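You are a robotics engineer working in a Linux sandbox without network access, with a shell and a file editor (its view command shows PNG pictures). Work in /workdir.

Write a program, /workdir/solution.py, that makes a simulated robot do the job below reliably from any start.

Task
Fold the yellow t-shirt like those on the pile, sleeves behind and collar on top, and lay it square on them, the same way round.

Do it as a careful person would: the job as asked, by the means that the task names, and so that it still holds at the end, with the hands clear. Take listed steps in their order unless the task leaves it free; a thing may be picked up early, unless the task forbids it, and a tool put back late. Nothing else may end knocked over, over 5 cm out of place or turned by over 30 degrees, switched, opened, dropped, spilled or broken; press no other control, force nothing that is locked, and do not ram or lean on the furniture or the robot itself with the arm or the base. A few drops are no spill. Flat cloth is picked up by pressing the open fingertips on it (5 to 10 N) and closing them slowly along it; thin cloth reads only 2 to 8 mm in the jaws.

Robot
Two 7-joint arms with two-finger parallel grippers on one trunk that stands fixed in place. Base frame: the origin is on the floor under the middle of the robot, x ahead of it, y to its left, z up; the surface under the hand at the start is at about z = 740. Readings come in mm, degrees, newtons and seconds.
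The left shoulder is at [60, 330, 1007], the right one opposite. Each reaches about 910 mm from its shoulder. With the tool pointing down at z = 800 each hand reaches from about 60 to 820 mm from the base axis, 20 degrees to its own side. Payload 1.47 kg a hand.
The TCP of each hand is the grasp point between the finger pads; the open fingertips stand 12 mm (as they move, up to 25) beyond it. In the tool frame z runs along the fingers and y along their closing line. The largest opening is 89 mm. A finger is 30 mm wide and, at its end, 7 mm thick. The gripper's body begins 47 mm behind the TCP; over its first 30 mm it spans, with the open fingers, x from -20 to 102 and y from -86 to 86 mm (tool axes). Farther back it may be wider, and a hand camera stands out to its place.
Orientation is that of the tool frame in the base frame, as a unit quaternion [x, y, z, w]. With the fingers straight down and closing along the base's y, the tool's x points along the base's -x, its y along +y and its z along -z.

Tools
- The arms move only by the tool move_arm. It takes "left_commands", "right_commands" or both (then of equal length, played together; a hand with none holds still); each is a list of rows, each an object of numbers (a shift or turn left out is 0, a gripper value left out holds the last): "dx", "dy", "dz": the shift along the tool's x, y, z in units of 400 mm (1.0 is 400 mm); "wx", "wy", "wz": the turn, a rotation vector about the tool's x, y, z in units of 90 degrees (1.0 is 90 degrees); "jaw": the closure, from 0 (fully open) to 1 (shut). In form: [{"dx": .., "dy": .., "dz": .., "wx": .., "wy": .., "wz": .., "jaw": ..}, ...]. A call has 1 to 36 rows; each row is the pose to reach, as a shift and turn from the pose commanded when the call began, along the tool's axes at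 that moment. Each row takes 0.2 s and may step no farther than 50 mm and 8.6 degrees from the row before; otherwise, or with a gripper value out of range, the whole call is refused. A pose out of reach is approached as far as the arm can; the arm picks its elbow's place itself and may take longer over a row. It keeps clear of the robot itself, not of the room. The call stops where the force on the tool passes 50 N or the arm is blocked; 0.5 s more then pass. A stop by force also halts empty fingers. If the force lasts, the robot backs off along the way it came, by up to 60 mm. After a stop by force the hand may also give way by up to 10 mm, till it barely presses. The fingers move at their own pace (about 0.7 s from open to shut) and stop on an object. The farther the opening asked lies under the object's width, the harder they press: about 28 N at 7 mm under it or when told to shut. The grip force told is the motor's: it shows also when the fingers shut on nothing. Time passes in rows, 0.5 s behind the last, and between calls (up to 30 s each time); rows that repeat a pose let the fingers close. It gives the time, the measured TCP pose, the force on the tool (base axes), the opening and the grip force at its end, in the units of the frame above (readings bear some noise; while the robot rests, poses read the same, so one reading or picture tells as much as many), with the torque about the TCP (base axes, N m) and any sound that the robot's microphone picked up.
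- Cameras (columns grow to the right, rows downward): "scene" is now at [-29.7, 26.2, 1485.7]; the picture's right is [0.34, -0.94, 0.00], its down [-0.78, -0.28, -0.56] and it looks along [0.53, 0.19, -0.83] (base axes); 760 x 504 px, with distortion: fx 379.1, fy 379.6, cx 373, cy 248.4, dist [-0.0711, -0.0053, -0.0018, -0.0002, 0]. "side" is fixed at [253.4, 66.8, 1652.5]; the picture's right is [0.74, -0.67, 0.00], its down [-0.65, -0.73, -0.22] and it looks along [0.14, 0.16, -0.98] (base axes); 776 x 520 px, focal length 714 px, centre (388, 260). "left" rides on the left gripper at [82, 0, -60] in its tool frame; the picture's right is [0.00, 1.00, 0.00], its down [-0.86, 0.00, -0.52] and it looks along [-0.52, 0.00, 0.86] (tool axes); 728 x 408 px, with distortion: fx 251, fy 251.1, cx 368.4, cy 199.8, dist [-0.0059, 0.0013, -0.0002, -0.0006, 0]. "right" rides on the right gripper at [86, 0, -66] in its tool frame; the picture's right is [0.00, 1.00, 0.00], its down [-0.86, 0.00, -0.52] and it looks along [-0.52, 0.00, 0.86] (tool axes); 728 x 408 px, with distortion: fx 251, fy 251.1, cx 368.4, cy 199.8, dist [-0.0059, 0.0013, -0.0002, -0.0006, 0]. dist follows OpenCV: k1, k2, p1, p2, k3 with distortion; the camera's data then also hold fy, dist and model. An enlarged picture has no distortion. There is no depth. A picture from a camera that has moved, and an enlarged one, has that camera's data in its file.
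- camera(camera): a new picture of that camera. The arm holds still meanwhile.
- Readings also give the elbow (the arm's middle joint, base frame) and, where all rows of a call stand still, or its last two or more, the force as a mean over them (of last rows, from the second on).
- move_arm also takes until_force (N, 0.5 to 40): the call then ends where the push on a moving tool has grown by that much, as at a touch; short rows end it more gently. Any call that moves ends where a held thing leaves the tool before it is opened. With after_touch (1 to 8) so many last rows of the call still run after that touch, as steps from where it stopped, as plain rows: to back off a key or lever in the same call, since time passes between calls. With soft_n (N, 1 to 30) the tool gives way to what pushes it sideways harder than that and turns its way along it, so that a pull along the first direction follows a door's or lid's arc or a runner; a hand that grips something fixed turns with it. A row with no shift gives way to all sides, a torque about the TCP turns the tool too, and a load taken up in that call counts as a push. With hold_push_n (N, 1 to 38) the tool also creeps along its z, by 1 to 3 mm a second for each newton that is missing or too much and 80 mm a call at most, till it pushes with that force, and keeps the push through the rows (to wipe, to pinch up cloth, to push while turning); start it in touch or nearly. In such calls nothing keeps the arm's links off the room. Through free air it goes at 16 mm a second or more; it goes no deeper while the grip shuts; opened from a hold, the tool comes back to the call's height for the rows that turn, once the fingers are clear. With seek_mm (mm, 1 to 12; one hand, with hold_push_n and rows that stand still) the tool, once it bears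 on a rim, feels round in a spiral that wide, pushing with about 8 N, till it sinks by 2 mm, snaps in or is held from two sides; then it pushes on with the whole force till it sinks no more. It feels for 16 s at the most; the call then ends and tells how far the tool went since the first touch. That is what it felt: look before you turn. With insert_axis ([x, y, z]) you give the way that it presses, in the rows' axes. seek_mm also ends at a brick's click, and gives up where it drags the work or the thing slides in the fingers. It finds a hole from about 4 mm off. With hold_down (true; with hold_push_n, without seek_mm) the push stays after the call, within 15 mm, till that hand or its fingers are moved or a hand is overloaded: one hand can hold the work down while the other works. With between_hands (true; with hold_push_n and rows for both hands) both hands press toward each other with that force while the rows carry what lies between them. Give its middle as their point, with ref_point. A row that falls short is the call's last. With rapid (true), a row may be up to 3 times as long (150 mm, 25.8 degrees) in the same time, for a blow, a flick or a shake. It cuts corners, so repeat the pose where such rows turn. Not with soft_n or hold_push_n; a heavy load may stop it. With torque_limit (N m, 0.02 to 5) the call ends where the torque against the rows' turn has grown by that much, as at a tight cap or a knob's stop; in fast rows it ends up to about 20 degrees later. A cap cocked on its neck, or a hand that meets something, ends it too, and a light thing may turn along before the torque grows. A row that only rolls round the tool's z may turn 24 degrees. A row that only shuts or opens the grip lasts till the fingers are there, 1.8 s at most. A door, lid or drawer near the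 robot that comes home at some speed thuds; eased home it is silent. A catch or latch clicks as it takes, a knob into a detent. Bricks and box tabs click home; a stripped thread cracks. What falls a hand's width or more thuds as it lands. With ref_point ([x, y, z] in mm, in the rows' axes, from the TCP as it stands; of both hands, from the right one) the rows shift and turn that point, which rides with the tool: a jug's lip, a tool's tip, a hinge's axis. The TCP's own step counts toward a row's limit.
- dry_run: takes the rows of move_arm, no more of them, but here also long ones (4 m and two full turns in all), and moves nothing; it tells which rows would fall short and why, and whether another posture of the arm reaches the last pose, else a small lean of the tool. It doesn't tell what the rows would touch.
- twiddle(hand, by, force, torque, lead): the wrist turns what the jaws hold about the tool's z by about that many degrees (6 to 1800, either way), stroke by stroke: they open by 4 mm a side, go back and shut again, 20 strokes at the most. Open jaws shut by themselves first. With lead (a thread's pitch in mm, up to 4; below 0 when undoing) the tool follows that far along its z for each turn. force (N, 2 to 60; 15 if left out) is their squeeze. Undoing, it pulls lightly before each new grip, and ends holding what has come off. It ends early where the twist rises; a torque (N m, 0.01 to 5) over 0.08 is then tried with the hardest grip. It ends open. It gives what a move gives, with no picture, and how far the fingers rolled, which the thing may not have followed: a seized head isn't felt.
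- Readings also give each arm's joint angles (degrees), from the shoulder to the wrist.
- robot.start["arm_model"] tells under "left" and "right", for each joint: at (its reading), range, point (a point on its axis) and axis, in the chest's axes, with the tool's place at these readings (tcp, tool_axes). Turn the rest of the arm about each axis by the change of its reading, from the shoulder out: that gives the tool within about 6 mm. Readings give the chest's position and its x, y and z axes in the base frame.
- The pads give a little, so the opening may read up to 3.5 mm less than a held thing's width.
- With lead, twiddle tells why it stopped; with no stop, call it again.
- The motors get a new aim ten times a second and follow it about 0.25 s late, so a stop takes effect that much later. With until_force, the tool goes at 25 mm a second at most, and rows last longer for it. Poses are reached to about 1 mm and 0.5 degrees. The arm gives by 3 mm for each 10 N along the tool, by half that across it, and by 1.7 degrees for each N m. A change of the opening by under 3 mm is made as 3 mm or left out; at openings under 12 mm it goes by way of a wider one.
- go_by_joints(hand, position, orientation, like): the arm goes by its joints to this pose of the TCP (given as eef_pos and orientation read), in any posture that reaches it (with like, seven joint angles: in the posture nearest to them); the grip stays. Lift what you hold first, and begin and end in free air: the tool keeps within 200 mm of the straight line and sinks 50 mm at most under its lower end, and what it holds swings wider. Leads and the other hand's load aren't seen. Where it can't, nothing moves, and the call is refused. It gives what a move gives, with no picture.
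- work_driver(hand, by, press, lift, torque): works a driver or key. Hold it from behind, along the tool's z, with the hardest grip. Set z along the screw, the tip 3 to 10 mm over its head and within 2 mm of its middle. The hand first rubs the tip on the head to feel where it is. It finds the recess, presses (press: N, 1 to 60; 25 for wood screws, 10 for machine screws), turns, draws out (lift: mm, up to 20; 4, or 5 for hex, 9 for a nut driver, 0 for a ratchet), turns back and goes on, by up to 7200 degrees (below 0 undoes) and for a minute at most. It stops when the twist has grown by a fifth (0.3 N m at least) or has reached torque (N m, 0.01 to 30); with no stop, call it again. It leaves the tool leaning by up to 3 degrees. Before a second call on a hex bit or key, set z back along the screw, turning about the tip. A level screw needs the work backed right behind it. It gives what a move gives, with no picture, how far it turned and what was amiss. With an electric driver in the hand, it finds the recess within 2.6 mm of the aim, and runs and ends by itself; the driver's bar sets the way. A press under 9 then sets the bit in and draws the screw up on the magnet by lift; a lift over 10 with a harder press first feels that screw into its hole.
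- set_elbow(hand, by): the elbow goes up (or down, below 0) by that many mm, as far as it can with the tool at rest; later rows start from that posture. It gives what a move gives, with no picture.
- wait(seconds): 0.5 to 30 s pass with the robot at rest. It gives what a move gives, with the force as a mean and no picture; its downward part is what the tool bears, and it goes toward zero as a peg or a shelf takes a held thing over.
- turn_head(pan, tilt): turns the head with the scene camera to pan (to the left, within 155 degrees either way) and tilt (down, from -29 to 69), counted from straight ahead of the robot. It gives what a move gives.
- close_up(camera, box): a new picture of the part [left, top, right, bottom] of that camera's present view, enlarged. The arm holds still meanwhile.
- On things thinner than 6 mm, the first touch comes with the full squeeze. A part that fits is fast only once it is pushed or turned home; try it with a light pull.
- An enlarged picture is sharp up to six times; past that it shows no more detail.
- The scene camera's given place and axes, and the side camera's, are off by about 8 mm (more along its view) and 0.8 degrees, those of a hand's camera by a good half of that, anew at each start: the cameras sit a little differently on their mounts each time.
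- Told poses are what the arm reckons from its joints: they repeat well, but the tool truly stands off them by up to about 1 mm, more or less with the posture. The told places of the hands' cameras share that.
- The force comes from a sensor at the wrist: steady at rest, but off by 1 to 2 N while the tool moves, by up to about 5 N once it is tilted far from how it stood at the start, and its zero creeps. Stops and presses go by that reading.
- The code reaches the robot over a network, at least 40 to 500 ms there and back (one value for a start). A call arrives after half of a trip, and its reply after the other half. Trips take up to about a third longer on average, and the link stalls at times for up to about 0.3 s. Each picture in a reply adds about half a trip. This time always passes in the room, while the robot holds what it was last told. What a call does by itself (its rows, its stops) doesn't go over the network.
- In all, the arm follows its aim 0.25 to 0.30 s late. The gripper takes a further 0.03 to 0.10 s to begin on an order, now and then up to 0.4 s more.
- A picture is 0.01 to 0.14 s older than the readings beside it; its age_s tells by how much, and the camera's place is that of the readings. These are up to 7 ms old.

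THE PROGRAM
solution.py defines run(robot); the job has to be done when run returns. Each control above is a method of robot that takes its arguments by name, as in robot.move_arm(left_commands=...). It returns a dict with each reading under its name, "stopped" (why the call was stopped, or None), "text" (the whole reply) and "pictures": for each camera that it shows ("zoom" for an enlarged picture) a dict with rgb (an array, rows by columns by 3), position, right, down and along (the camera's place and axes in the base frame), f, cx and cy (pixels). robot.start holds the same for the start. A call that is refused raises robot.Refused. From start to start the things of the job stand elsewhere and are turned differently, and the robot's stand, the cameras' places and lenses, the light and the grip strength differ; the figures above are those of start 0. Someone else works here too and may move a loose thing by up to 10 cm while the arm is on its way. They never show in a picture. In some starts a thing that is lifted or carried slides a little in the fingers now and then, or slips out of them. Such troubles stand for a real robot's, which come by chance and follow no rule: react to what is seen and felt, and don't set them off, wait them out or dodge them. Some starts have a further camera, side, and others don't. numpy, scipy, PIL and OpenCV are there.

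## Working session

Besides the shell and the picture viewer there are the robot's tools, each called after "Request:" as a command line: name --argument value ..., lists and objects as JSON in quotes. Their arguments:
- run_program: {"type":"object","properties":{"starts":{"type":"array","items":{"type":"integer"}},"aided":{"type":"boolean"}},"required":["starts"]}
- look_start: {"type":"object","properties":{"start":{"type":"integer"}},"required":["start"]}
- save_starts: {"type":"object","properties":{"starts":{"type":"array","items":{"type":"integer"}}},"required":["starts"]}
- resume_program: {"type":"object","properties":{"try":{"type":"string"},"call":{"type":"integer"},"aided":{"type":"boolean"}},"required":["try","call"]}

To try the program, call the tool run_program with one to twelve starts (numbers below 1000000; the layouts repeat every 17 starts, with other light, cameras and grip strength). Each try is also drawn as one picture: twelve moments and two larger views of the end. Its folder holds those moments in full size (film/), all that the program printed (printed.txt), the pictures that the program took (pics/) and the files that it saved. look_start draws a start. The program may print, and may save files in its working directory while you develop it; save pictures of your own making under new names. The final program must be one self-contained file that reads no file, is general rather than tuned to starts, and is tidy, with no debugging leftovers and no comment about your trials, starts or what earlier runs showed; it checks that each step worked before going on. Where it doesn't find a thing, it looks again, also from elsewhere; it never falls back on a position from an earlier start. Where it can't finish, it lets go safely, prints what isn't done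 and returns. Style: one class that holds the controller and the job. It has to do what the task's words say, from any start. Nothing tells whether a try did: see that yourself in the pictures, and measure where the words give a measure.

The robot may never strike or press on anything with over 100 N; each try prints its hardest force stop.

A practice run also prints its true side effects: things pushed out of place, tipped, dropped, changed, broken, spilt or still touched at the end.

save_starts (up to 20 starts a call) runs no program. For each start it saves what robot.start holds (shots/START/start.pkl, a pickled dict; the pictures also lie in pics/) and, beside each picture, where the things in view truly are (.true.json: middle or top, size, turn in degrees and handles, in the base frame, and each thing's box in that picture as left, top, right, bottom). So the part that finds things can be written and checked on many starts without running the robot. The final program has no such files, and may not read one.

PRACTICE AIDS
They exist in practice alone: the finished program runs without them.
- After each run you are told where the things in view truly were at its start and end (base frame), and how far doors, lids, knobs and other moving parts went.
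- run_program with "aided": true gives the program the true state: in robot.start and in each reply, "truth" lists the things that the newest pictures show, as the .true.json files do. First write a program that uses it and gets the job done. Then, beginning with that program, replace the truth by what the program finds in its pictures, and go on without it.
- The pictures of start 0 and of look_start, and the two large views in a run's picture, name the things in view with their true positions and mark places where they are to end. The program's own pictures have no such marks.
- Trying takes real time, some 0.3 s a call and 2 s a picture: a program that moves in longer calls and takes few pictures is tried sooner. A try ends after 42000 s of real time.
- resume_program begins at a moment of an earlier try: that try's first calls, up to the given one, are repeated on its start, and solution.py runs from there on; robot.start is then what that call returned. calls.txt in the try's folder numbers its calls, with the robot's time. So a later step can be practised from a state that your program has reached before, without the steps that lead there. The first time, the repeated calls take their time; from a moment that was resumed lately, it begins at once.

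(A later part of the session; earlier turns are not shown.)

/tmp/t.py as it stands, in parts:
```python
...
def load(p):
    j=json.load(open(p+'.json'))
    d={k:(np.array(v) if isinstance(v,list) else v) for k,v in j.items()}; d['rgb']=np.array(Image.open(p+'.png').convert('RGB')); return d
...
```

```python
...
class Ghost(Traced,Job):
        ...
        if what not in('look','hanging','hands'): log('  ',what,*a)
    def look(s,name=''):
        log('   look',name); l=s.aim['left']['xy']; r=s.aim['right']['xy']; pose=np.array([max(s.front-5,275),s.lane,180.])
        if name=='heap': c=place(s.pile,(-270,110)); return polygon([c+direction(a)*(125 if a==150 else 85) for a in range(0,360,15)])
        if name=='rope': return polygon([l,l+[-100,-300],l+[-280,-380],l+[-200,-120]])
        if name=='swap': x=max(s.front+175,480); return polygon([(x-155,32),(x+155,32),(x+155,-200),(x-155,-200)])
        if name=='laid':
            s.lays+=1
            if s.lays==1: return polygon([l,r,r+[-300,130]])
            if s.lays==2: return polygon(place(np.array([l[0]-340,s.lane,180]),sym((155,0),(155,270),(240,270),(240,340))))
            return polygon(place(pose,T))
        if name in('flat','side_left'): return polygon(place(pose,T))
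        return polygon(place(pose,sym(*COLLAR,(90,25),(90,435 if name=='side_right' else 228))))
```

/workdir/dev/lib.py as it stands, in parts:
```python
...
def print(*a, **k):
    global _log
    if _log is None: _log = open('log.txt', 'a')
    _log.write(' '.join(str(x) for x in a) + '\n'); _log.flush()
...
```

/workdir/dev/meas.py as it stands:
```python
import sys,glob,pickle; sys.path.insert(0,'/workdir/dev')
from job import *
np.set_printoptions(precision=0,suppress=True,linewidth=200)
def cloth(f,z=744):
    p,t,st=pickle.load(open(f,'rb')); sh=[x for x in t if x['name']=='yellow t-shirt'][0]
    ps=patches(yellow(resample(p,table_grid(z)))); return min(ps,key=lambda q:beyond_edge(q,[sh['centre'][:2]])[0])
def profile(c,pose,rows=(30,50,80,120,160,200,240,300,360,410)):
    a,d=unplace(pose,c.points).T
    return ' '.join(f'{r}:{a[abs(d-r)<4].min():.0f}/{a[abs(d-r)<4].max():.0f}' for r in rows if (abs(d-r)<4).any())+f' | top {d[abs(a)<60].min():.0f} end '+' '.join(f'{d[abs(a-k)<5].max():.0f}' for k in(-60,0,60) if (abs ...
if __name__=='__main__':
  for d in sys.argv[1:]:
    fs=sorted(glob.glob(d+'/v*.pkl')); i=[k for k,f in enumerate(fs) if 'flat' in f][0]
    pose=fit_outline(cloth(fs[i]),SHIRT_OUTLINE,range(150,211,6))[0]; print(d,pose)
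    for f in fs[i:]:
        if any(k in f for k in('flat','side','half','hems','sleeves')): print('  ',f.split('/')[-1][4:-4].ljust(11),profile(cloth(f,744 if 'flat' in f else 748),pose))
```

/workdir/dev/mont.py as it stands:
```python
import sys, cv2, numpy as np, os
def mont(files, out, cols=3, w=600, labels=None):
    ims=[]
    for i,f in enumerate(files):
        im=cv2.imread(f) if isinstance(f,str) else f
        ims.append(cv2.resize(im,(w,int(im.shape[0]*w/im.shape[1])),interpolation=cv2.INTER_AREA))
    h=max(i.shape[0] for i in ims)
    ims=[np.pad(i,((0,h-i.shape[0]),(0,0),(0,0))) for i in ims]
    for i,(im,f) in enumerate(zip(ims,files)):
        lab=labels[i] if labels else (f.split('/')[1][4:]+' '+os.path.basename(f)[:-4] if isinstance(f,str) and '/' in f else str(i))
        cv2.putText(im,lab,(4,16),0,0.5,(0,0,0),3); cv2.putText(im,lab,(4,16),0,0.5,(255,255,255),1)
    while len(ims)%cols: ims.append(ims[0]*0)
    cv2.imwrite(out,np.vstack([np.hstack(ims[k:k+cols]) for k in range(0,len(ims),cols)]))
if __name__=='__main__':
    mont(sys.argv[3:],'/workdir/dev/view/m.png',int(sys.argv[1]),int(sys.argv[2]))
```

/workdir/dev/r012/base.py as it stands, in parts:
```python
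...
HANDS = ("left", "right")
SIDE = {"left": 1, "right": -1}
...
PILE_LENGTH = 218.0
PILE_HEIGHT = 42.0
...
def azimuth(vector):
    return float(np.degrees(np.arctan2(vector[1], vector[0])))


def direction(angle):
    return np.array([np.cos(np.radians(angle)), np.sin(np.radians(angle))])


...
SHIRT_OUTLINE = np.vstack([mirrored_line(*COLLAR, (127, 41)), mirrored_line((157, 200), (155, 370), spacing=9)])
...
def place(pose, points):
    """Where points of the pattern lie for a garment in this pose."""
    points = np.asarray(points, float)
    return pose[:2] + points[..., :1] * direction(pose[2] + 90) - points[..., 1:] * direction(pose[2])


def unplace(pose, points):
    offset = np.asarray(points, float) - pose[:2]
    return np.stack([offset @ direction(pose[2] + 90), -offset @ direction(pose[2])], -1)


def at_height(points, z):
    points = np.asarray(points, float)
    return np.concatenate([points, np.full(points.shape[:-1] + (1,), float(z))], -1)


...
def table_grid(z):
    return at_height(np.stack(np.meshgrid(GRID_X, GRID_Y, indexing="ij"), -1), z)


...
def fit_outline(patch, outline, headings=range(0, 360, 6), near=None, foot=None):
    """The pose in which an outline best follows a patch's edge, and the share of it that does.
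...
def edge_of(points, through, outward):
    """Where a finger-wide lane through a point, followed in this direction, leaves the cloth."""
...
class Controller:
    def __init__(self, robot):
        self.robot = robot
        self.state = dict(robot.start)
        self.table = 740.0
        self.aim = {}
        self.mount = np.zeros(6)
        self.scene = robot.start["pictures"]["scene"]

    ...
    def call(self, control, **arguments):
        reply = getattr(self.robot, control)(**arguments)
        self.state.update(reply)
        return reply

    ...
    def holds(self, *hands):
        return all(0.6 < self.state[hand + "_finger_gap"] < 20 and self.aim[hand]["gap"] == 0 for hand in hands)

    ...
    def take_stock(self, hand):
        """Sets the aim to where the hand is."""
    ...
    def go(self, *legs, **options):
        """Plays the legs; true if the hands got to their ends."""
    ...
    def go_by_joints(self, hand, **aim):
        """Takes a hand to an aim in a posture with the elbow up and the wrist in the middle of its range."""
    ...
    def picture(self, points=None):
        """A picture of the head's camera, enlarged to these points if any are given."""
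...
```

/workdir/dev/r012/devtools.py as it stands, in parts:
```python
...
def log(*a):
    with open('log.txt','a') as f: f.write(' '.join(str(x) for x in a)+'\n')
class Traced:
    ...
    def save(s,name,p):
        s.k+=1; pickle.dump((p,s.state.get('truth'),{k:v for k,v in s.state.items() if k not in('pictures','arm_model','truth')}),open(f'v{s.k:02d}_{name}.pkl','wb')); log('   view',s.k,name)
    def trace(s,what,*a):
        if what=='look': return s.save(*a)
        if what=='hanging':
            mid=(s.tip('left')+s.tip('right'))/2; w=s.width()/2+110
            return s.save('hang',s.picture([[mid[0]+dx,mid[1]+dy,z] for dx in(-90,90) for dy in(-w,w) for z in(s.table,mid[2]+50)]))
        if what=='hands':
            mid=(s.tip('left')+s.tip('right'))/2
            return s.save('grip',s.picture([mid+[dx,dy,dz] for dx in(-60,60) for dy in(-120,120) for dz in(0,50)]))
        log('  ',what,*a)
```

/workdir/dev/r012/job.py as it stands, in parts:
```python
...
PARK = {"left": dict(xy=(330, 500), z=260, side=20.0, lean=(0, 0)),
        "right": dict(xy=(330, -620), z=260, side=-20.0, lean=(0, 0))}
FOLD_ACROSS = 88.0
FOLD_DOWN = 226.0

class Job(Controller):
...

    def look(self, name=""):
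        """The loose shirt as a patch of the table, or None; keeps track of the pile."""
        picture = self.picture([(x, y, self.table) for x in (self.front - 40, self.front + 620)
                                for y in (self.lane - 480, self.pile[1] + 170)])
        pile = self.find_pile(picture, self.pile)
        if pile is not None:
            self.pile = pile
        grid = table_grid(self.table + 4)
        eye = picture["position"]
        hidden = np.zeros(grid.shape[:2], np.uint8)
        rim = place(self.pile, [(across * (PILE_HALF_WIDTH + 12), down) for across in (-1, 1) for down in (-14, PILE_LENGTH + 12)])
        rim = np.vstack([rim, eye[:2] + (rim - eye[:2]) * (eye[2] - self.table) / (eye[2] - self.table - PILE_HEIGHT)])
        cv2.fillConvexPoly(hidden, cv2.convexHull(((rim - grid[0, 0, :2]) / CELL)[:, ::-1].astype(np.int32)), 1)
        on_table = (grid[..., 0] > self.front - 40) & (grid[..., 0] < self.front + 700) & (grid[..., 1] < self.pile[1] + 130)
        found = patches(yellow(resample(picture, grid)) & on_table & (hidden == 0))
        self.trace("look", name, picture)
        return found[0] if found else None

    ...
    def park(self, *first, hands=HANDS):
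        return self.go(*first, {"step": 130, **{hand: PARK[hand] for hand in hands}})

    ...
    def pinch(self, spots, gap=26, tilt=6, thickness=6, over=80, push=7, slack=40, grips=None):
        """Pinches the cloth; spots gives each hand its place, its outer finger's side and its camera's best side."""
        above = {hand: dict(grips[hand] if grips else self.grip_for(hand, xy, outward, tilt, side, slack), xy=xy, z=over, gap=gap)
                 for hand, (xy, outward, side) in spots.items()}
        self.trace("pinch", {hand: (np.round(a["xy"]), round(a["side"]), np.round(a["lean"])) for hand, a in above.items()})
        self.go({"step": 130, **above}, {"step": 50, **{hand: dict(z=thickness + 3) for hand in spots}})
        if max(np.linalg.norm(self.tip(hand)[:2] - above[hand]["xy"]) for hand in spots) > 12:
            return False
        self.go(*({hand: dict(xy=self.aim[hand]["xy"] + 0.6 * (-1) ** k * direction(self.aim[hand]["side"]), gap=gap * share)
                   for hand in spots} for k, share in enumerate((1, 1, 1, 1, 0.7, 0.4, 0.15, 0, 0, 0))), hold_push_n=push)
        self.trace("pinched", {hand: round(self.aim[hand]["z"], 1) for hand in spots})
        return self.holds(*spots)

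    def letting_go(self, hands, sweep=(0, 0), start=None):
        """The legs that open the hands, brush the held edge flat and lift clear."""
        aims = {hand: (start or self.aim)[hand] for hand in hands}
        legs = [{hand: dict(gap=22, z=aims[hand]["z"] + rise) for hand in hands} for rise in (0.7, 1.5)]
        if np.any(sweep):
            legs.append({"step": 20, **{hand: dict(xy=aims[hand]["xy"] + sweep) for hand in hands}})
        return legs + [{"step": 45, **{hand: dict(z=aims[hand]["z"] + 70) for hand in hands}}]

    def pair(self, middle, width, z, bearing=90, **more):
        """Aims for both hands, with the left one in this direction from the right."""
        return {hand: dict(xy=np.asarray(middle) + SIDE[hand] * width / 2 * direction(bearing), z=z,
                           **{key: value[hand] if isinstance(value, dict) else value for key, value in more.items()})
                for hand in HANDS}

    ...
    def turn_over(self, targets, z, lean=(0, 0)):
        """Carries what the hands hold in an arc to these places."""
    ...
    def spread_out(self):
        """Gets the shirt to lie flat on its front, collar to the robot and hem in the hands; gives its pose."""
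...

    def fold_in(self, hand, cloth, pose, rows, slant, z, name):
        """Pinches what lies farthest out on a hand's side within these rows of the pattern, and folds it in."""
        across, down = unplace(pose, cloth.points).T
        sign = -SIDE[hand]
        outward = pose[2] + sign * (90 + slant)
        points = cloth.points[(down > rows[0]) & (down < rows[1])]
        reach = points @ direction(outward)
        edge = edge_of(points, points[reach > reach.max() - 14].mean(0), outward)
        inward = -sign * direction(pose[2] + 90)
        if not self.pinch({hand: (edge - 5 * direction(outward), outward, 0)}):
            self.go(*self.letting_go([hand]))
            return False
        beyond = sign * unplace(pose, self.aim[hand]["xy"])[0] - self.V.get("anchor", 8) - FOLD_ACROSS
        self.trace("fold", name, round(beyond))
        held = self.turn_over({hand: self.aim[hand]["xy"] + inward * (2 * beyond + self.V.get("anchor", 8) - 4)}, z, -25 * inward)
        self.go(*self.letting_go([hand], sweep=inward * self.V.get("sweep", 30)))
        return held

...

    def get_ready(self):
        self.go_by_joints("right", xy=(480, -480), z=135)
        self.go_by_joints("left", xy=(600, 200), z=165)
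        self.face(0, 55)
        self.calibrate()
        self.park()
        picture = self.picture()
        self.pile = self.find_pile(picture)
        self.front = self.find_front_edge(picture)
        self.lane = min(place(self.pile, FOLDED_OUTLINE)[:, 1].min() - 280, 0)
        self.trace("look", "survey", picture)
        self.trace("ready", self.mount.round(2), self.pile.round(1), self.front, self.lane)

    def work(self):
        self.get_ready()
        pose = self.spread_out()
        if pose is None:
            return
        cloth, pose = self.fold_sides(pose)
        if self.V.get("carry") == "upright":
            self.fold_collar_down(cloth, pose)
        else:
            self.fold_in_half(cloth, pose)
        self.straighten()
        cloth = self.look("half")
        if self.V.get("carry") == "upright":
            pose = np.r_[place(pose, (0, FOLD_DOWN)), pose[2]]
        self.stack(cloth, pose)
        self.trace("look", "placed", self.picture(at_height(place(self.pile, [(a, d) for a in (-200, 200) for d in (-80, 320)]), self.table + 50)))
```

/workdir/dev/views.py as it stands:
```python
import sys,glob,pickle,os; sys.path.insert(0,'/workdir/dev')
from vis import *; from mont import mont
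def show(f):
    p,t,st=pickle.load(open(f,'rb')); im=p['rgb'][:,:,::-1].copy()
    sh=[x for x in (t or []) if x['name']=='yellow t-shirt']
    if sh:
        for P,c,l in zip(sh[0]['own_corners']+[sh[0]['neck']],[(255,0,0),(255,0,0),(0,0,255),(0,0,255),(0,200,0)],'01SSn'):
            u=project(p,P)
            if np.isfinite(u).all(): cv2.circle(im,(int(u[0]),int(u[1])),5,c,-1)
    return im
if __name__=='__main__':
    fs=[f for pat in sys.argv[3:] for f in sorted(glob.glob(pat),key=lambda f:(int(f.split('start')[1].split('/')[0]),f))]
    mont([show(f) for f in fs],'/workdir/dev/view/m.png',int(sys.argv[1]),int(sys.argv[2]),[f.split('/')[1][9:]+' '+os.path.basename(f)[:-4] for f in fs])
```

View /workdir/dev/view/m.png

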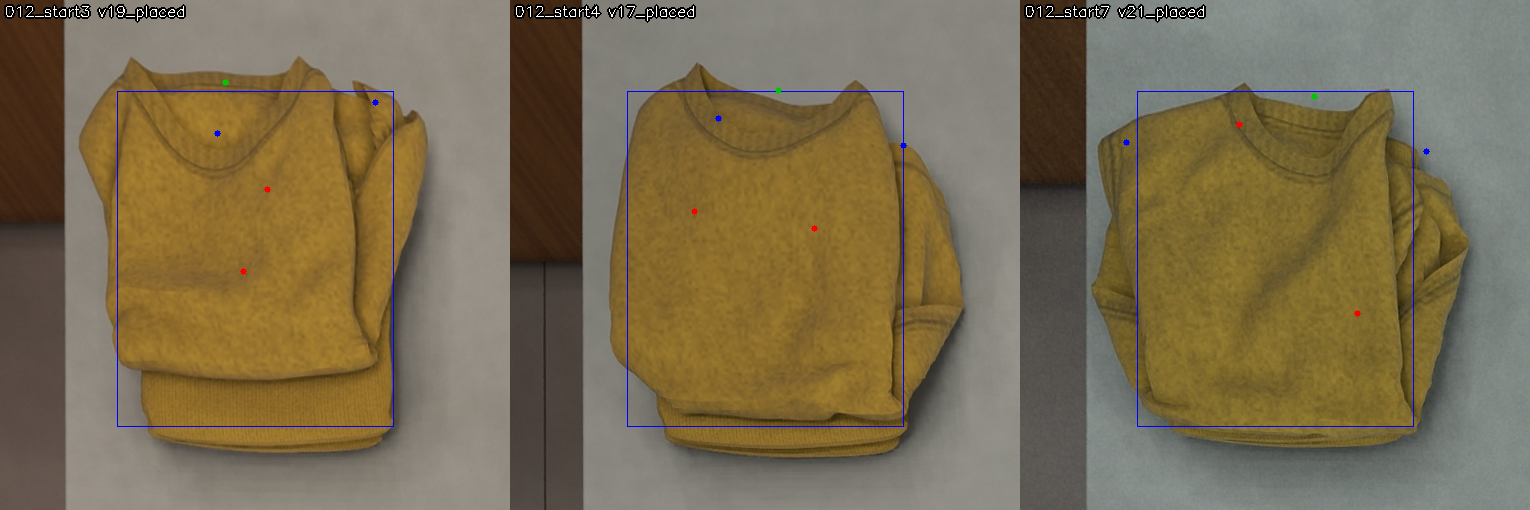

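```bash
cd /workdir && python3 - <<'E'
s=open('dev/job.py').read()
s=s.replace('''        self.go(*({hand: dict(xy=self.aim[hand]["xy"] + 0.6 * (-1) ** k * direction(self.aim[hand]["side"]), gap=gap * share)
                   for hand in spots} for k, share in enumerate((1, 1, 1, 1, 0.7, 0.4, 0.15, 0, 0, 0))), hold_push_n=push)
''','''        gaps = [gap] * 3 + list(np.linspace(gap, 9, 2 + int((gap - 9) / 8))) + [0] * 3
        self.go(*({hand: dict(xy=self.aim[hand]["xy"] + 0.6 * (-1) ** k * direction(self.aim[hand]["side"]), gap=opening)
                   for hand in spots} for k, opening in enumerate(gaps)), hold_push_n=push)
''')
s=s.replace('''    def look(self, name=""):''','''    def look(self, name="", z=4):''').replace("grid = table_grid(self.table + 4)","grid = table_grid(self.table + z)")
a=s.index("    def fold_in(self"); b=s.index("    def get_ready")
s=s[:a]+'''    def fold_edges(self, cloth, pose, rows, slant, fold_at, heights, shift=0):
        """Pinches what lies farthest out on each side within these rows of the pattern, and folds it in."""
        across, down = unplace(pose, cloth.points).T
        points = cloth.points[(down > rows[0]) & (down < rows[1])]
        spots = {}
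        for hand in HANDS:
            outward = pose[2] - SIDE[hand] * (90 + slant)
            reach = points @ direction(outward)
            edge = edge_of(points, points[reach > reach.max() - 14].mean(0), outward)
            spots[hand] = (edge - 5 * direction(outward), outward, 0)
        self.pinch(spots)
        for hand, z in zip(HANDS, heights):
            inward = SIDE[hand] * direction(pose[2] + 90)
            if self.holds(hand):
                beyond = -SIDE[hand] * unplace(pose, self.aim[hand]["xy"])[0] - fold_at
                self.trace("fold", hand, round(beyond))
                self.turn_over({hand: self.aim[hand]["xy"] + inward * (2 * beyond - 22) + shift * direction(pose[2])}, z)
            self.park(*self.letting_go([hand], sweep=inward * self.V.get("sweep", 25)), hands=[hand])

    def fold_sides(self, pose):
        self.fold_edges(self.cloth, pose, (365, 400), 0, self.V.get("hem_at", 80), (10, 10))
        cloth = self.look("hems")
        self.fold_edges(cloth, pose, (40, 205), 25, self.V.get("sleeve_at", 92), (12, 17))
        return self.look("sleeves", 8)

    def fold_in_half(self, cloth, pose):
        across, down = unplace(pose, cloth.points).T
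        top = np.percentile(down[abs(across) < 60], 0.3)
        spots = {}
        for hand in HANDS:
            sign = -SIDE[hand]
            end = np.percentile(down[abs(sign * across - 62) < 12], 99.5)
            edge = edge_of(cloth.points, place(pose, (0, end - 20)), pose[2] + sign * 90)
            spots[hand] = (edge - 9 * direction(pose[2] + sign * 90), pose[2] + sign * 90, 0)
        if not self.pinch(spots, gap=34, tilt=10, thickness=12, slack=20):
            return False
        targets = {}
        for hand in HANDS:
            across, down = unplace(pose, self.aim[hand]["xy"])
            targets[hand] = place(pose, (across + 4 * np.sign(across), 2 * (top + FOLD_DOWN) - down + self.V.get("loop", 85)))
        self.trace("half", round(top))
        held = self.turn_over(targets, 28)
        self.park(*self.letting_go(HANDS))
        return held

    def splayed(self, lean, bearing=90):
        return {hand: np.asarray(lean) - SIDE[hand] * self.V.get("splay", 10) * direction(bearing) for hand in HANDS}

    def straighten(self):
        for hand in HANDS:
            if abs(self.state[hand + "_joint angles"][2]) > 40:
                self.go_by_joints(hand, **PARK[hand])

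    def stack(self, cloth, pose):
        gap, outward = self.V.get("gap", 44), pose[2] + 180
        across, down = unplace(pose, cloth.points).T
        middle = np.percentile(across[down > down.max() - 50], [0.5, 99.5]).mean()
        edges = {hand: edge_of(cloth.points, place(pose, (middle - SIDE[hand] * 69, 100)), outward) for hand in HANDS}
        length = np.mean([unplace(pose, edge)[1] for edge in edges.values()]) - np.percentile(down[abs(across) < 60], 0.3)
        leans = self.splayed(-self.V.get("tilt", 12) * direction(outward), pose[2] - 90)
        if not self.pinch({hand: (edge - (gap / 2 - 9) * direction(outward), outward, 0) for hand, edge in edges.items()},
                          gap=gap, thickness=20, push=self.V.get("push", 8),
                          grips={hand: dict(side=pose[2] - 90, lean=leans[hand]) for hand in HANDS}):
            return False
        self.trace("hands")
        self.trace("length", round(length), round(middle))
        width = self.width() + self.V.get("taut", 6)
        start = (self.aim["left"]["xy"] + self.aim["right"]["xy"]) / 2
        bearing = azimuth(self.aim["left"]["xy"] - self.aim["right"]["xy"])
        hanging, toward = length - 5, direction(pose[2])
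        clear = hanging + PILE_HEIGHT + 25
        upright = self.splayed((0, 0), bearing)
        self.go({"step": 35, **self.pair(start + 0.3 * hanging * toward, width, 0.55 * hanging, bearing)},
                {"step": 35, **self.pair(start + 0.75 * hanging * toward, width, hanging, bearing, lean=upright)},
                {"step": 35, **self.pair(start + 0.75 * hanging * toward, width, clear, bearing, lean=upright)})
        self.trace("hanging")
        pile = self.pile
        ahead = direction(pile[2])

        def at(down, z, lean=0):
            return {"step": 32, **self.pair(place(pile, (0, down)), width, PILE_HEIGHT + z, pile[2] + 90,
                                            lean=self.splayed(lean * ahead, pile[2] + 90), side=pile[2] + 90)}

        end = (PILE_LENGTH + length) / 2 - 5
        self.go(at(-25, clear - PILE_HEIGHT), {"rows": 1})
        self.trace("hanging")
        self.go(at(-25, hanging - 18), at(0.4 * hanging, 0.66 * hanging, 10))
        self.trace("hanging")
        self.go(at(end - 16, 40, 25), at(end, 12, 25))
        self.park(*self.letting_go(HANDS, sweep=-ahead * self.V.get("last_sweep", 0)))
        return True

'''+s[b:]
a=s.index("    def work(self)")
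s=s[:a]+'''    def work(self):
        self.get_ready()
        pose = self.spread_out()
        if pose is None:
            return
        self.park(*self.letting_go(HANDS, sweep=-direction(pose[2]) * 30))
        self.fold(pose)

    def fold(self, pose):
        self.cloth = self.look("flat")
        pose = fit_outline(self.cloth, SHIRT_OUTLINE, range(150, 211, 6), near=pose)[0]
        self.fold_in_half(self.fold_sides(pose), pose)
        self.straighten()
        self.stack(self.look("half", 14), pose)
        self.trace("look", "placed", self.picture(at_height(place(self.pile, [(a, d) for a in (-200, 200) for d in (-80, 320)]), self.table + 50)))
'''
s=s.replace("FOLD_DOWN = 226.0","FOLD_DOWN = 222.0")
open('dev/job.py','w').write(s)
s=open('dev/devtools.py').read()
s=s.replace("            return s.save('hang',s.picture(","            if s.hand_pics and s.width()<200: s.save('wrist',s.call('camera',camera='left')['pictures']['left'])\n            return s.save('hang',s.picture(")
s+='''    def restore(s,run):
        import re
        m=re.search(r'ready \\[([^\\]]*)\\] \\[([^\\]]*)\\] (\\S+) (\\S+)',open(f'/workdir/runs/{run}/log.txt').read())
        s.mount,s.pile=[np.array(m.group(k).split(),float) for k in(1,2)]; s.front,s.lane=float(m.group(3)),float(m.group(4))
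        log('   ready',s.mount,s.pile,s.front,s.lane)
        s.call('wait',seconds=0.5); s.picture()
        for h in HANDS:
            g=s.state[h+'_finger_gap']; s.aim[h]=dict(side=0.,gap=0 if g<12 else g); s.take_stock(h)
'''
open('dev/devtools.py','w').write(s)
s=open('dev/base.py').read()
s=s.replace('self.scene = robot.start["pictures"]["scene"]','self.scene = None')
open('dev/base.py','w').write(s)
s=open('dev/ghost.py').read()
s=s.replace("def look(s,name=''):","def look(s,name='',z=4):").replace("('flat','side_left')","('flat','hems')").replace("name=='side_right'","name=='sleeves'")
open('dev/ghost.py','w').write(s)
E
python3 dev/t_ghost.py '7:{}' ; grep -E "SHORT|pinch |REF|fold|length" /tmp/f/log.txt | cut -c1-250 | tail -12
cat > solution.py <<'E'
import sys; sys.path.insert(0,'/workdir/dev')
import traceback
from devtools import *
class X(Traced,Job): pass
def run(robot):
    g=X(robot); g.V={}
    try: g.restore('012_start6'); g.fold(None)
    except Exception: log(traceback.format_exc())
E
sed -n '34,38p' runs/012_start6/calls.txt
```

```text
   pinch {'right': (array([ 394., -269.]), 13, array([0., 0.]))}
   pinch {'left': (array([344., -21.]), 270, array([ 6., -0.])), 'right': (array([ 344., -293.]), 270, array([ 6., -5.]))}
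   pinch {'left': (array([616.,  28.]), 0, array([-0., -6.])), 'right': (array([344.,  28.]), 0, array([-0., -6.]))}
   pinch {'left': (array([656.,  -6.]), 0, array([-0., -6.])), 'right': (array([ 656., -308.]), 360, array([0., 6.]))}
   fold left 71
   fold right 71
   pinch {'left': (array([413.,  59.]), -25, array([-3., -5.])), 'right': (array([ 413., -371.]), 385, array([-3.,  5.]))}
   fold left 124
   fold right 123
   pinch {'left': (array([688., -74.]), 0, array([ 10., -10.])), 'right': (array([ 688., -238.]), 360, array([ 0., 10.]))}
   pinch {'left': (array([490., -87.]), 90, array([-12., -10.])), 'right': (array([ 490., -225.]), 90, array([-12.,  10.]))}
   length 225 -1
34 65.8 s close_up
35 66.7 s close_up
36 70.4 s move_arm
37 70.8 s close_up
38 73.3 s move_arm
```

Request:
resume_program --try "012_start6" --call 36 --aided true

```text
start 6: the program ran to its end; ended at 152 s after 37 calls; force stops 0; side effects: none; picture: runs/013_start6/film.png
truly, at the start (base frame, mm): yellow t-shirt middle [614.0, -16.0, 770.0], its own corners (two of the hem, then the upper outer ends) [[586.0, -34.0, 751.0], [612.0, -34.0, 741.0], [689.0, -87.0, 741.0], [570.0, 78.0, 742.0]], the middle of its top edge [655.0, 11.0, 742.0], 22% lying open; folded yellow t-shirt middle [492.0, 266.0, 771.0], turned -89.0 degrees; folded yellow t-shirt middle [502.0, 270.0, 750.0], turned -91.0 degrees
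truly, at the end (base frame, mm): yellow t-shirt middle [464.0, 270.0, 795.0], its own corners (two of the hem, then the upper outer ends) [[537.0, 338.0, 801.0], [521.0, 196.0, 790.0], [513.0, 283.0, 788.0], [516.0, 290.0, 797.0]], the middle of its top edge [596.0, 271.0, 783.0], 33% lying open; folded yellow t-shirt middle [492.0, 266.0, 771.0], turned -89.0 degrees; folded yellow t-shirt middle [502.0, 270.0, 750.0], turned -91.0 degrees
```

```bash
cd /workdir; cat > dev/seq.py <<'E'
import sys,glob; sys.path.insert(0,'/workdir/dev')
import views, tops, placed
from mont import mont
ims=[];ls=[]
for d in sys.argv[3:]:
    fs=sorted(glob.glob(d+'/v*.pkl')); i=([k for k,f in enumerate(fs) if 'flat' in f] or [-1])[-1]+1
    for f in fs[i:]:
        n=f.split('/')[-1][4:-4]
        ims.append(tops.show(f,170,754) if n=='half' else placed.show(f,800) if n=='placed' else views.show(f) if n in('grip','hang','wrist') else tops.show(f,275,746)); ls.append(d.split('start')[-1]+' '+f.split('/')[-1][:-4])
mont(ims,'/workdir/dev/view/m.png',int(sys.argv[1]),int(sys.argv[2]),ls)
E
python3 dev/seq.py 4 490 runs/013_start6; python3 dev/meas.py runs/013_start6; grep -vE "^ +[lr] .*gap 2[12]" runs/013_start6/log.txt | sed -E 's/np.float64//g; s/array//g; s/ q \[.*//; s/^ +//' | cut -c1-150
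```

```text
runs/013_start6 [304. -81. 176.]
   flat        30:-102/113 50:-149/156 80:-201/206 120:-229/248 160:-208/209 200:-159/154 240:-157/156 300:-157/156 360:-153/158 410:-152/157 | top 2 end 435 435 435
   hems        30:-80/103 50:-115/126 80:-157/152 120:-204/183 160:-224/209 200:-186/152 240:-125/96 300:-99/94 360:-87/94 410:-82/90 | top 6 end 447 439 443
   sleeves     30:-70/83 50:-77/86 80:-93/92 120:-101/93 160:-102/93 200:-105/98 240:-103/98 300:-99/96 360:-89/94 410:-84/90 | top 10 end 447 439 443
   half        30:-70/83 50:-77/86 80:-91/92 120:-103/97 160:-104/101 200:-105/104 240:-99/104 | top 10 end 241 247 247
ready [ 8.1 -0.1 17.5 -0.   0.4  0.3] [597.9 269.5   2.6] 296.0 -106.77470893263134
#1 wait rows 0 wall 2/2 t=71.8
view 1 flat
pinch {'left': (([694.,  42.]), -4, ([-0., -6.])), 'right': (([ 675., -258.]), 356, ([0., 6.]))}
#4 move_arm rows 7 wall 18/26 t=76.4
l [694.7  42.6  10.2] F [-0.1, -0.3, -0.4] gap 25.1 0.1
r [ 675.7 -258.8   12.3] F [-0.2, 0.2, 0.0] gap 24.8 0.0
#5 move_arm rows 10 wall 43/69 t=79.3
l [696.   39.1   2.1] F [0.6, -0.7, 6.8] gap 2.7 11.2
r [ 677.2 -255.     1.7] F [0.6, 1.1, 6.4] gap 2.4 20.9
pinched {'left': (1.2), 'right': (1.1)}
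fold left 66
#6 move_arm rows 4 wall 34/103 t=81.0
l [686.4 -69.2   7.4] F [0.2, -0.2, 1.5] gap 2.4 10.6
#7 move_arm rows 12 wall 85/188 t=85.2
fold right 69
#8 move_arm rows 5 wall 31/219 t=87.0
r [ 683.6 -139.8    6.8] F [-0.6, 0.0, 1.7] gap 2.4 20.7
#9 move_arm rows 11 wall 35/254 t=90.2
view 2 hems
pinch {'left': (([474., 129.]), -29, ([-3., -5.])), 'right': (([ 454., -297.]), 381, ([-2.,  6.]))}
#11 move_arm rows 6 wall 9/266 t=93.0
l [473.5 129.7  10.7] F [0.1, -0.4, -0.2] gap 24.3 0.0
r [ 450.5 -298.6    8.3] F [-0.2, 0.4, 0.1] gap 24.3 0.0
#12 move_arm rows 10 wall 49/316 t=95.9
l [476.1 127.    1.9] F [-0.1, -1.2, 7.2] gap 2.4 11.4
r [ 454.6 -294.8    1.8] F [-0.8, 1.1, 8.0] gap 2.7 12.9
pinched {'left': (1.3), 'right': (1.3)}
fold left 127
#13 move_arm rows 9 wall 63/379 t=98.7
l [ 459.4 -102.8    8.6] F [-0.1, -0.5, 0.2] gap 2.4 11.7
#14 move_arm rows 12 wall 75/454 t=102.8
fold right 111
#15 move_arm rows 8 wall 47/501 t=105.5
r [465.8 -94.5  14. ] F [-0.1, -0.2, 0.6] gap 2.7 12.5
#16 move_arm rows 11 wall 38/539 t=109.3
view 3 sleeves
pinch {'left': (([732., -36.]), -4, ([ 14., -11.])), 'right': (([ 718., -190.]), 356, ([ 1., 10.]))}
#18 move_arm rows 8 wall 22/564 t=113.5
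l [731.6 -36.1  23.7] F [-0.4, 0.2, 0.6] gap 32.4 0.1
r [ 717.5 -190.5   20.7] F [-0.2, 0.0, 0.0] gap 34.8 0.0
#19 move_arm rows 11 wall 70/634 t=117.1
l [738.3 -41.3   6.3] F [-0.9, -0.5, 7.0] gap 3.5 28.1
r [ 719.8 -184.8    3.9] F [-1.6, 0.9, 7.7] gap 3.5 27.7
pinched {'left': (2.0), 'right': (3.0)}
half 17
#20 move_arm rows 11 wall 74/707 t=120.2
l [438.7 -16.1  28.4] F [0.0, -0.3, 1.2] gap 3.5 28.1
r [ 438.  -169.5   23.1] F [-0.3, 0.6, 1.0] gap 3.5 27.8
#21 move_arm rows 9 wall 38/746 t=123.7
view 4 half
pinch {'left': (([532., -27.]), 86, ([-13.,  -9.])), 'right': (([ 528., -165.]), 86, ([-11.,  11.]))}
#23 move_arm rows 8 wall 28/777 t=127.8
l [534.6 -25.7  30. ] F [0.8, -0.1, 0.0] gap 44.3 0.2
r [ 529.9 -165.2   32.5] F [-0.3, 0.0, -0.4] gap 44.0 0.1
#24 move_arm rows 12 wall 90/867 t=131.6
l [529.7 -32.   10. ] F [0.7, 1.2, 8.0] gap 6.5 21.5
r [ 526.6 -160.8   10.5] F [-0.6, 0.1, 8.5] gap 8.1 22.9
pinched {'left': (6.7), 'right': (7.2)}
view 5 grip
length 229 0
#26 move_arm rows 11 wall 100/982 t=136.0
l [360.2 -18.7 287.1] F [-0.2, -0.2, -0.2] gap 5.7 19.3
r [ 358.4 -151.6  287.8] F [0.1, 0.1, -0.5] gap 6.8 19.8
view 6 wrist
view 7 hang
#29 move_arm rows 15 wall 85/1089 t=141.2
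l [624.1 334.1 294.1] F [0.2, -0.1, 0.0] gap 5.7 18.9
r [625.3 199.1 298.2] F [-0.6, 0.2, -0.1] gap 6.5 18.5
view 8 wrist
view 9 hang
#32 move_arm rows 7 wall 52/1161 t=144.7
l [509.2 333.9 192.8] F [0.1, 0.2, 0.1] gap 5.7 18.5
r [508.6 199.7 193.2] F [-0.2, 0.6, -0.2] gap 6.5 19.2
view 10 wrist
view 11 hang
#35 move_arm rows 7 wall 69/1255 t=148.2
l [380.  334.8  58.1] F [-0.6, 0.0, 2.3] gap 5.7 18.8
r [381.1 199.5  59.6] F [-0.4, 0.7, 1.4] gap 6.5 19.1
#36 move_arm rows 11 wall 54/1309 t=151.4
view 12 placed
```

View /workdir/dev/view/m.png

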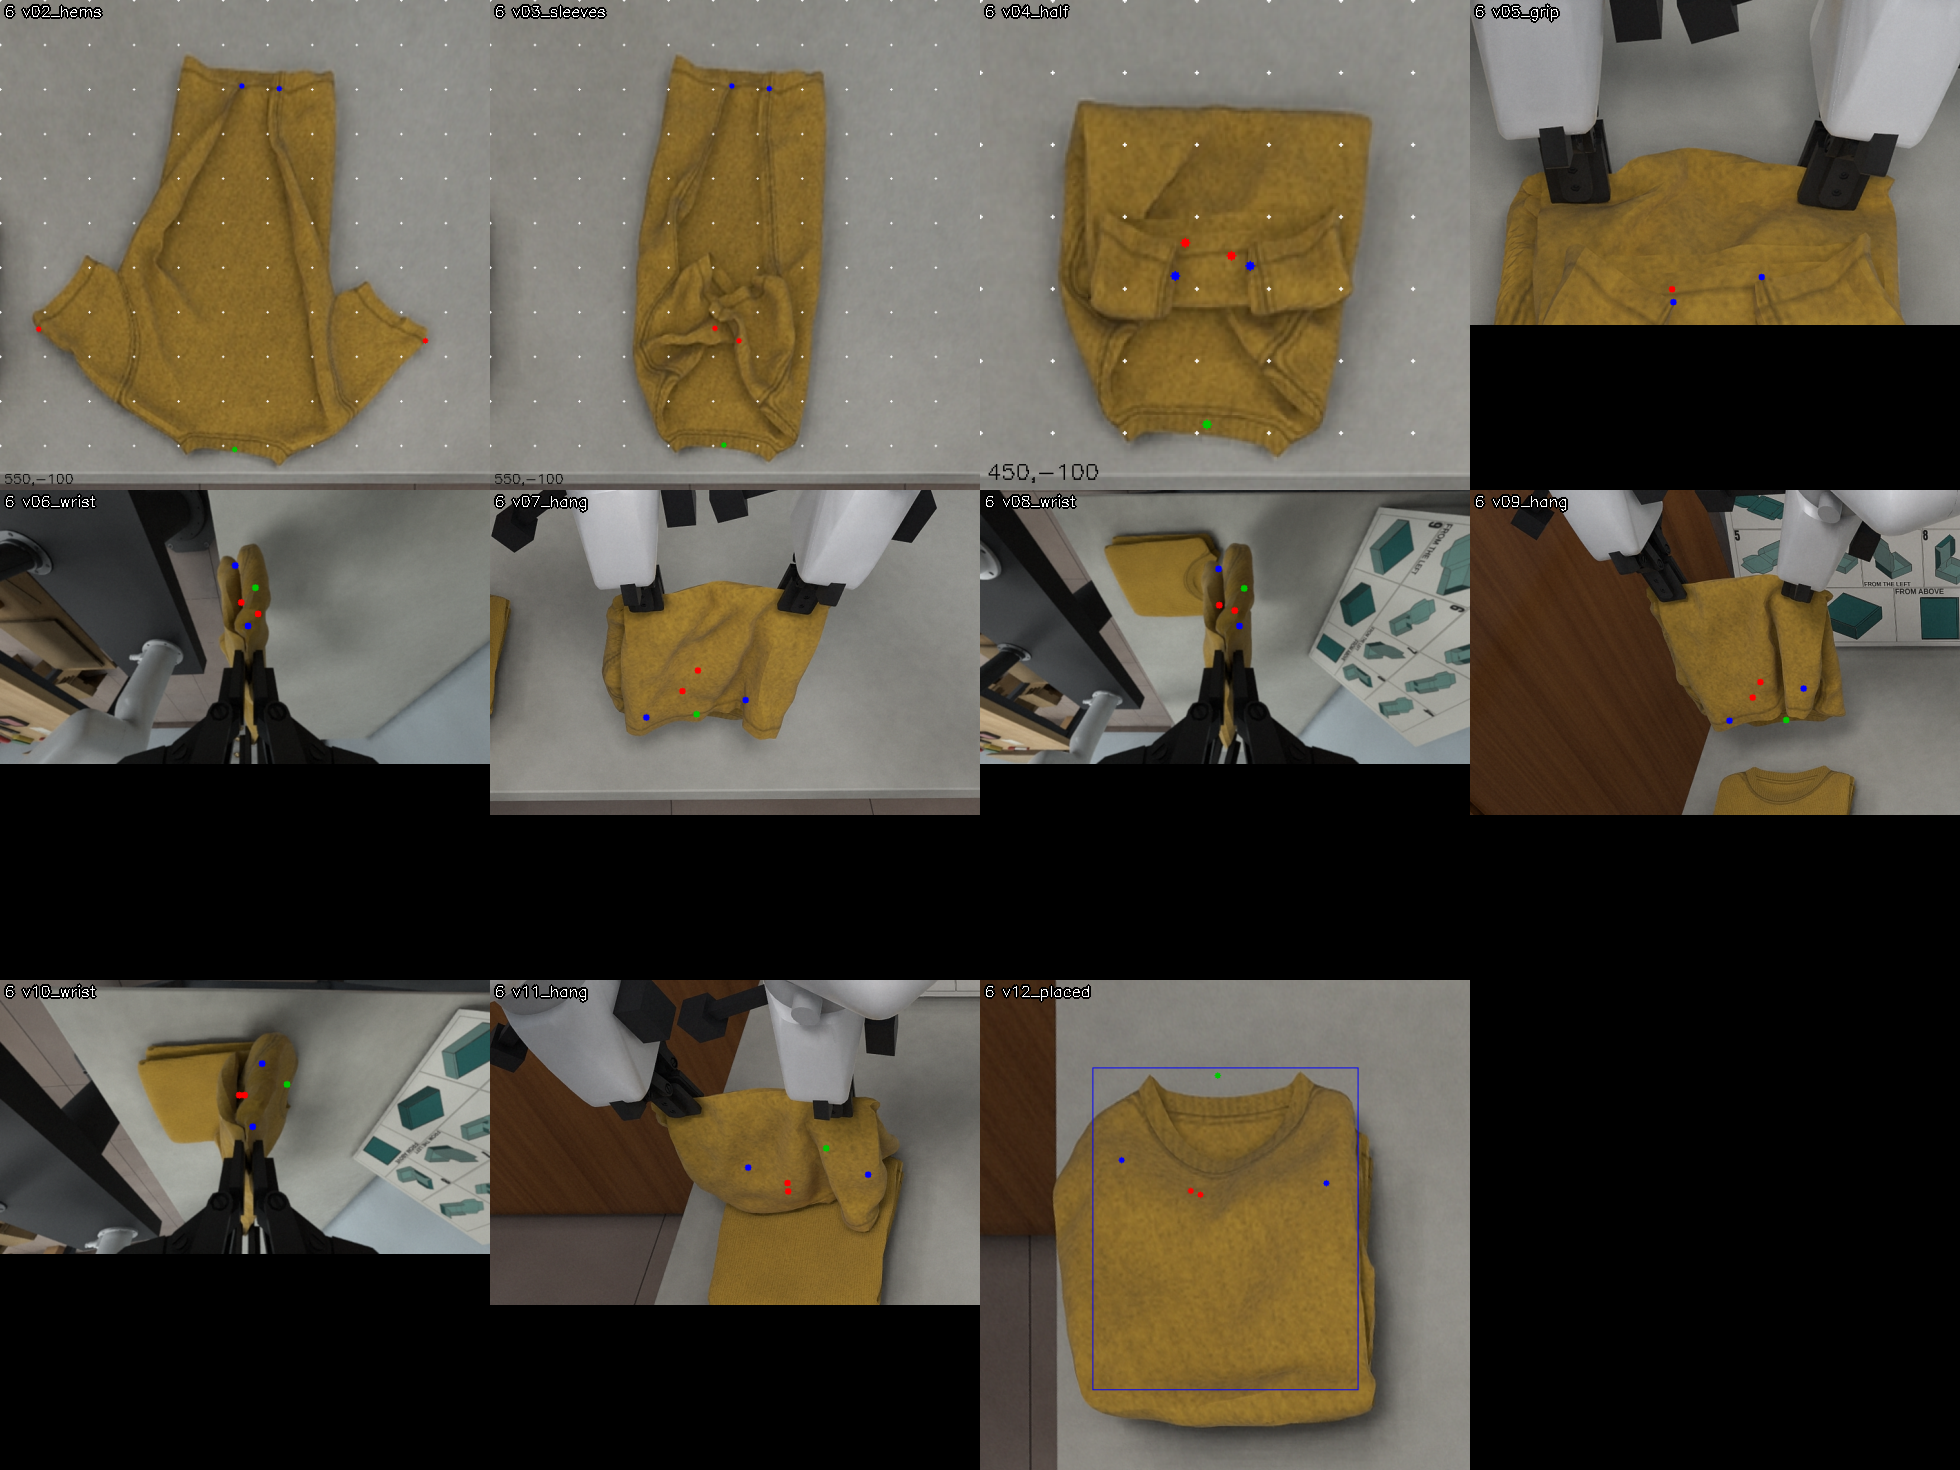

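```bash
cd /workdir && python3 -c "
import pickle,glob
for f in sorted(glob.glob('runs/013_start6/v*.pkl')):
    p,t,st=pickle.load(open(f,'rb')); x=t[0] if t[0]['name']=='yellow t-shirt' else [x for x in t if x['name']=='yellow t-shirt'][0]
    if any(k in f for k in('flat','hems','sleeves','half','placed')): print(f[-14:],x['corners'],x['top_z'],x['lies_open'])"; python3 dev/tops.py 4 480 300 runs/012_start0/v07_laid.pkl runs/012_start10/v09_laid.pkl runs/012_start2/v07_laid.pkl runs/012_start8/v07_laid.pkl; cp dev/view/m.png dev/view/a.png;  python3 dev/views.py 4 480 runs/012_start0/v06_hang.pkl runs/012_start10/v08_hang.pkl runs/012_start2/v06_hang.pkl runs/012_start8/v06_hang.pkl runs/012_start6/v06_hang.pkl runs/012_start11/v*_hang.pkl; python3 -c "
import cv2,numpy as np
a=cv2.imread('dev/view/a.png');b=cv2.imread('dev/view/m.png');cv2.imwrite('dev/view/m.png',np.vstack([a,b]))"
```

```text
6/v01_flat.pkl [[390.0, -332.0, 745.0], [724.0, -267.0, 745.0], [747.0, 46.0, 747.0], [422.0, 147.0, 743.0]] 758.0 0.97
6/v02_hems.pkl [[305.0, -140.0, 742.0], [454.0, -304.0, 748.0], [756.0, -37.0, 743.0], [466.0, 138.0, 745.0]] 767.0 0.75
03_sleeves.pkl [[328.0, -167.0, 747.0], [741.0, -200.0, 742.0], [754.0, -34.0, 755.0], [336.0, -17.0, 743.0]] 778.0 0.55
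6/v04_half.pkl [[328.0, -167.0, 747.0], [531.0, -200.0, 762.0], [531.0, 6.0, 756.0], [336.0, -17.0, 744.0]] 791.0 0.29
v12_placed.pkl [[370.0, 363.0, 803.0], [369.0, 166.0, 798.0], [588.0, 181.0, 788.0], [575.0, 368.0, 785.0]] 818.0 0.33
```

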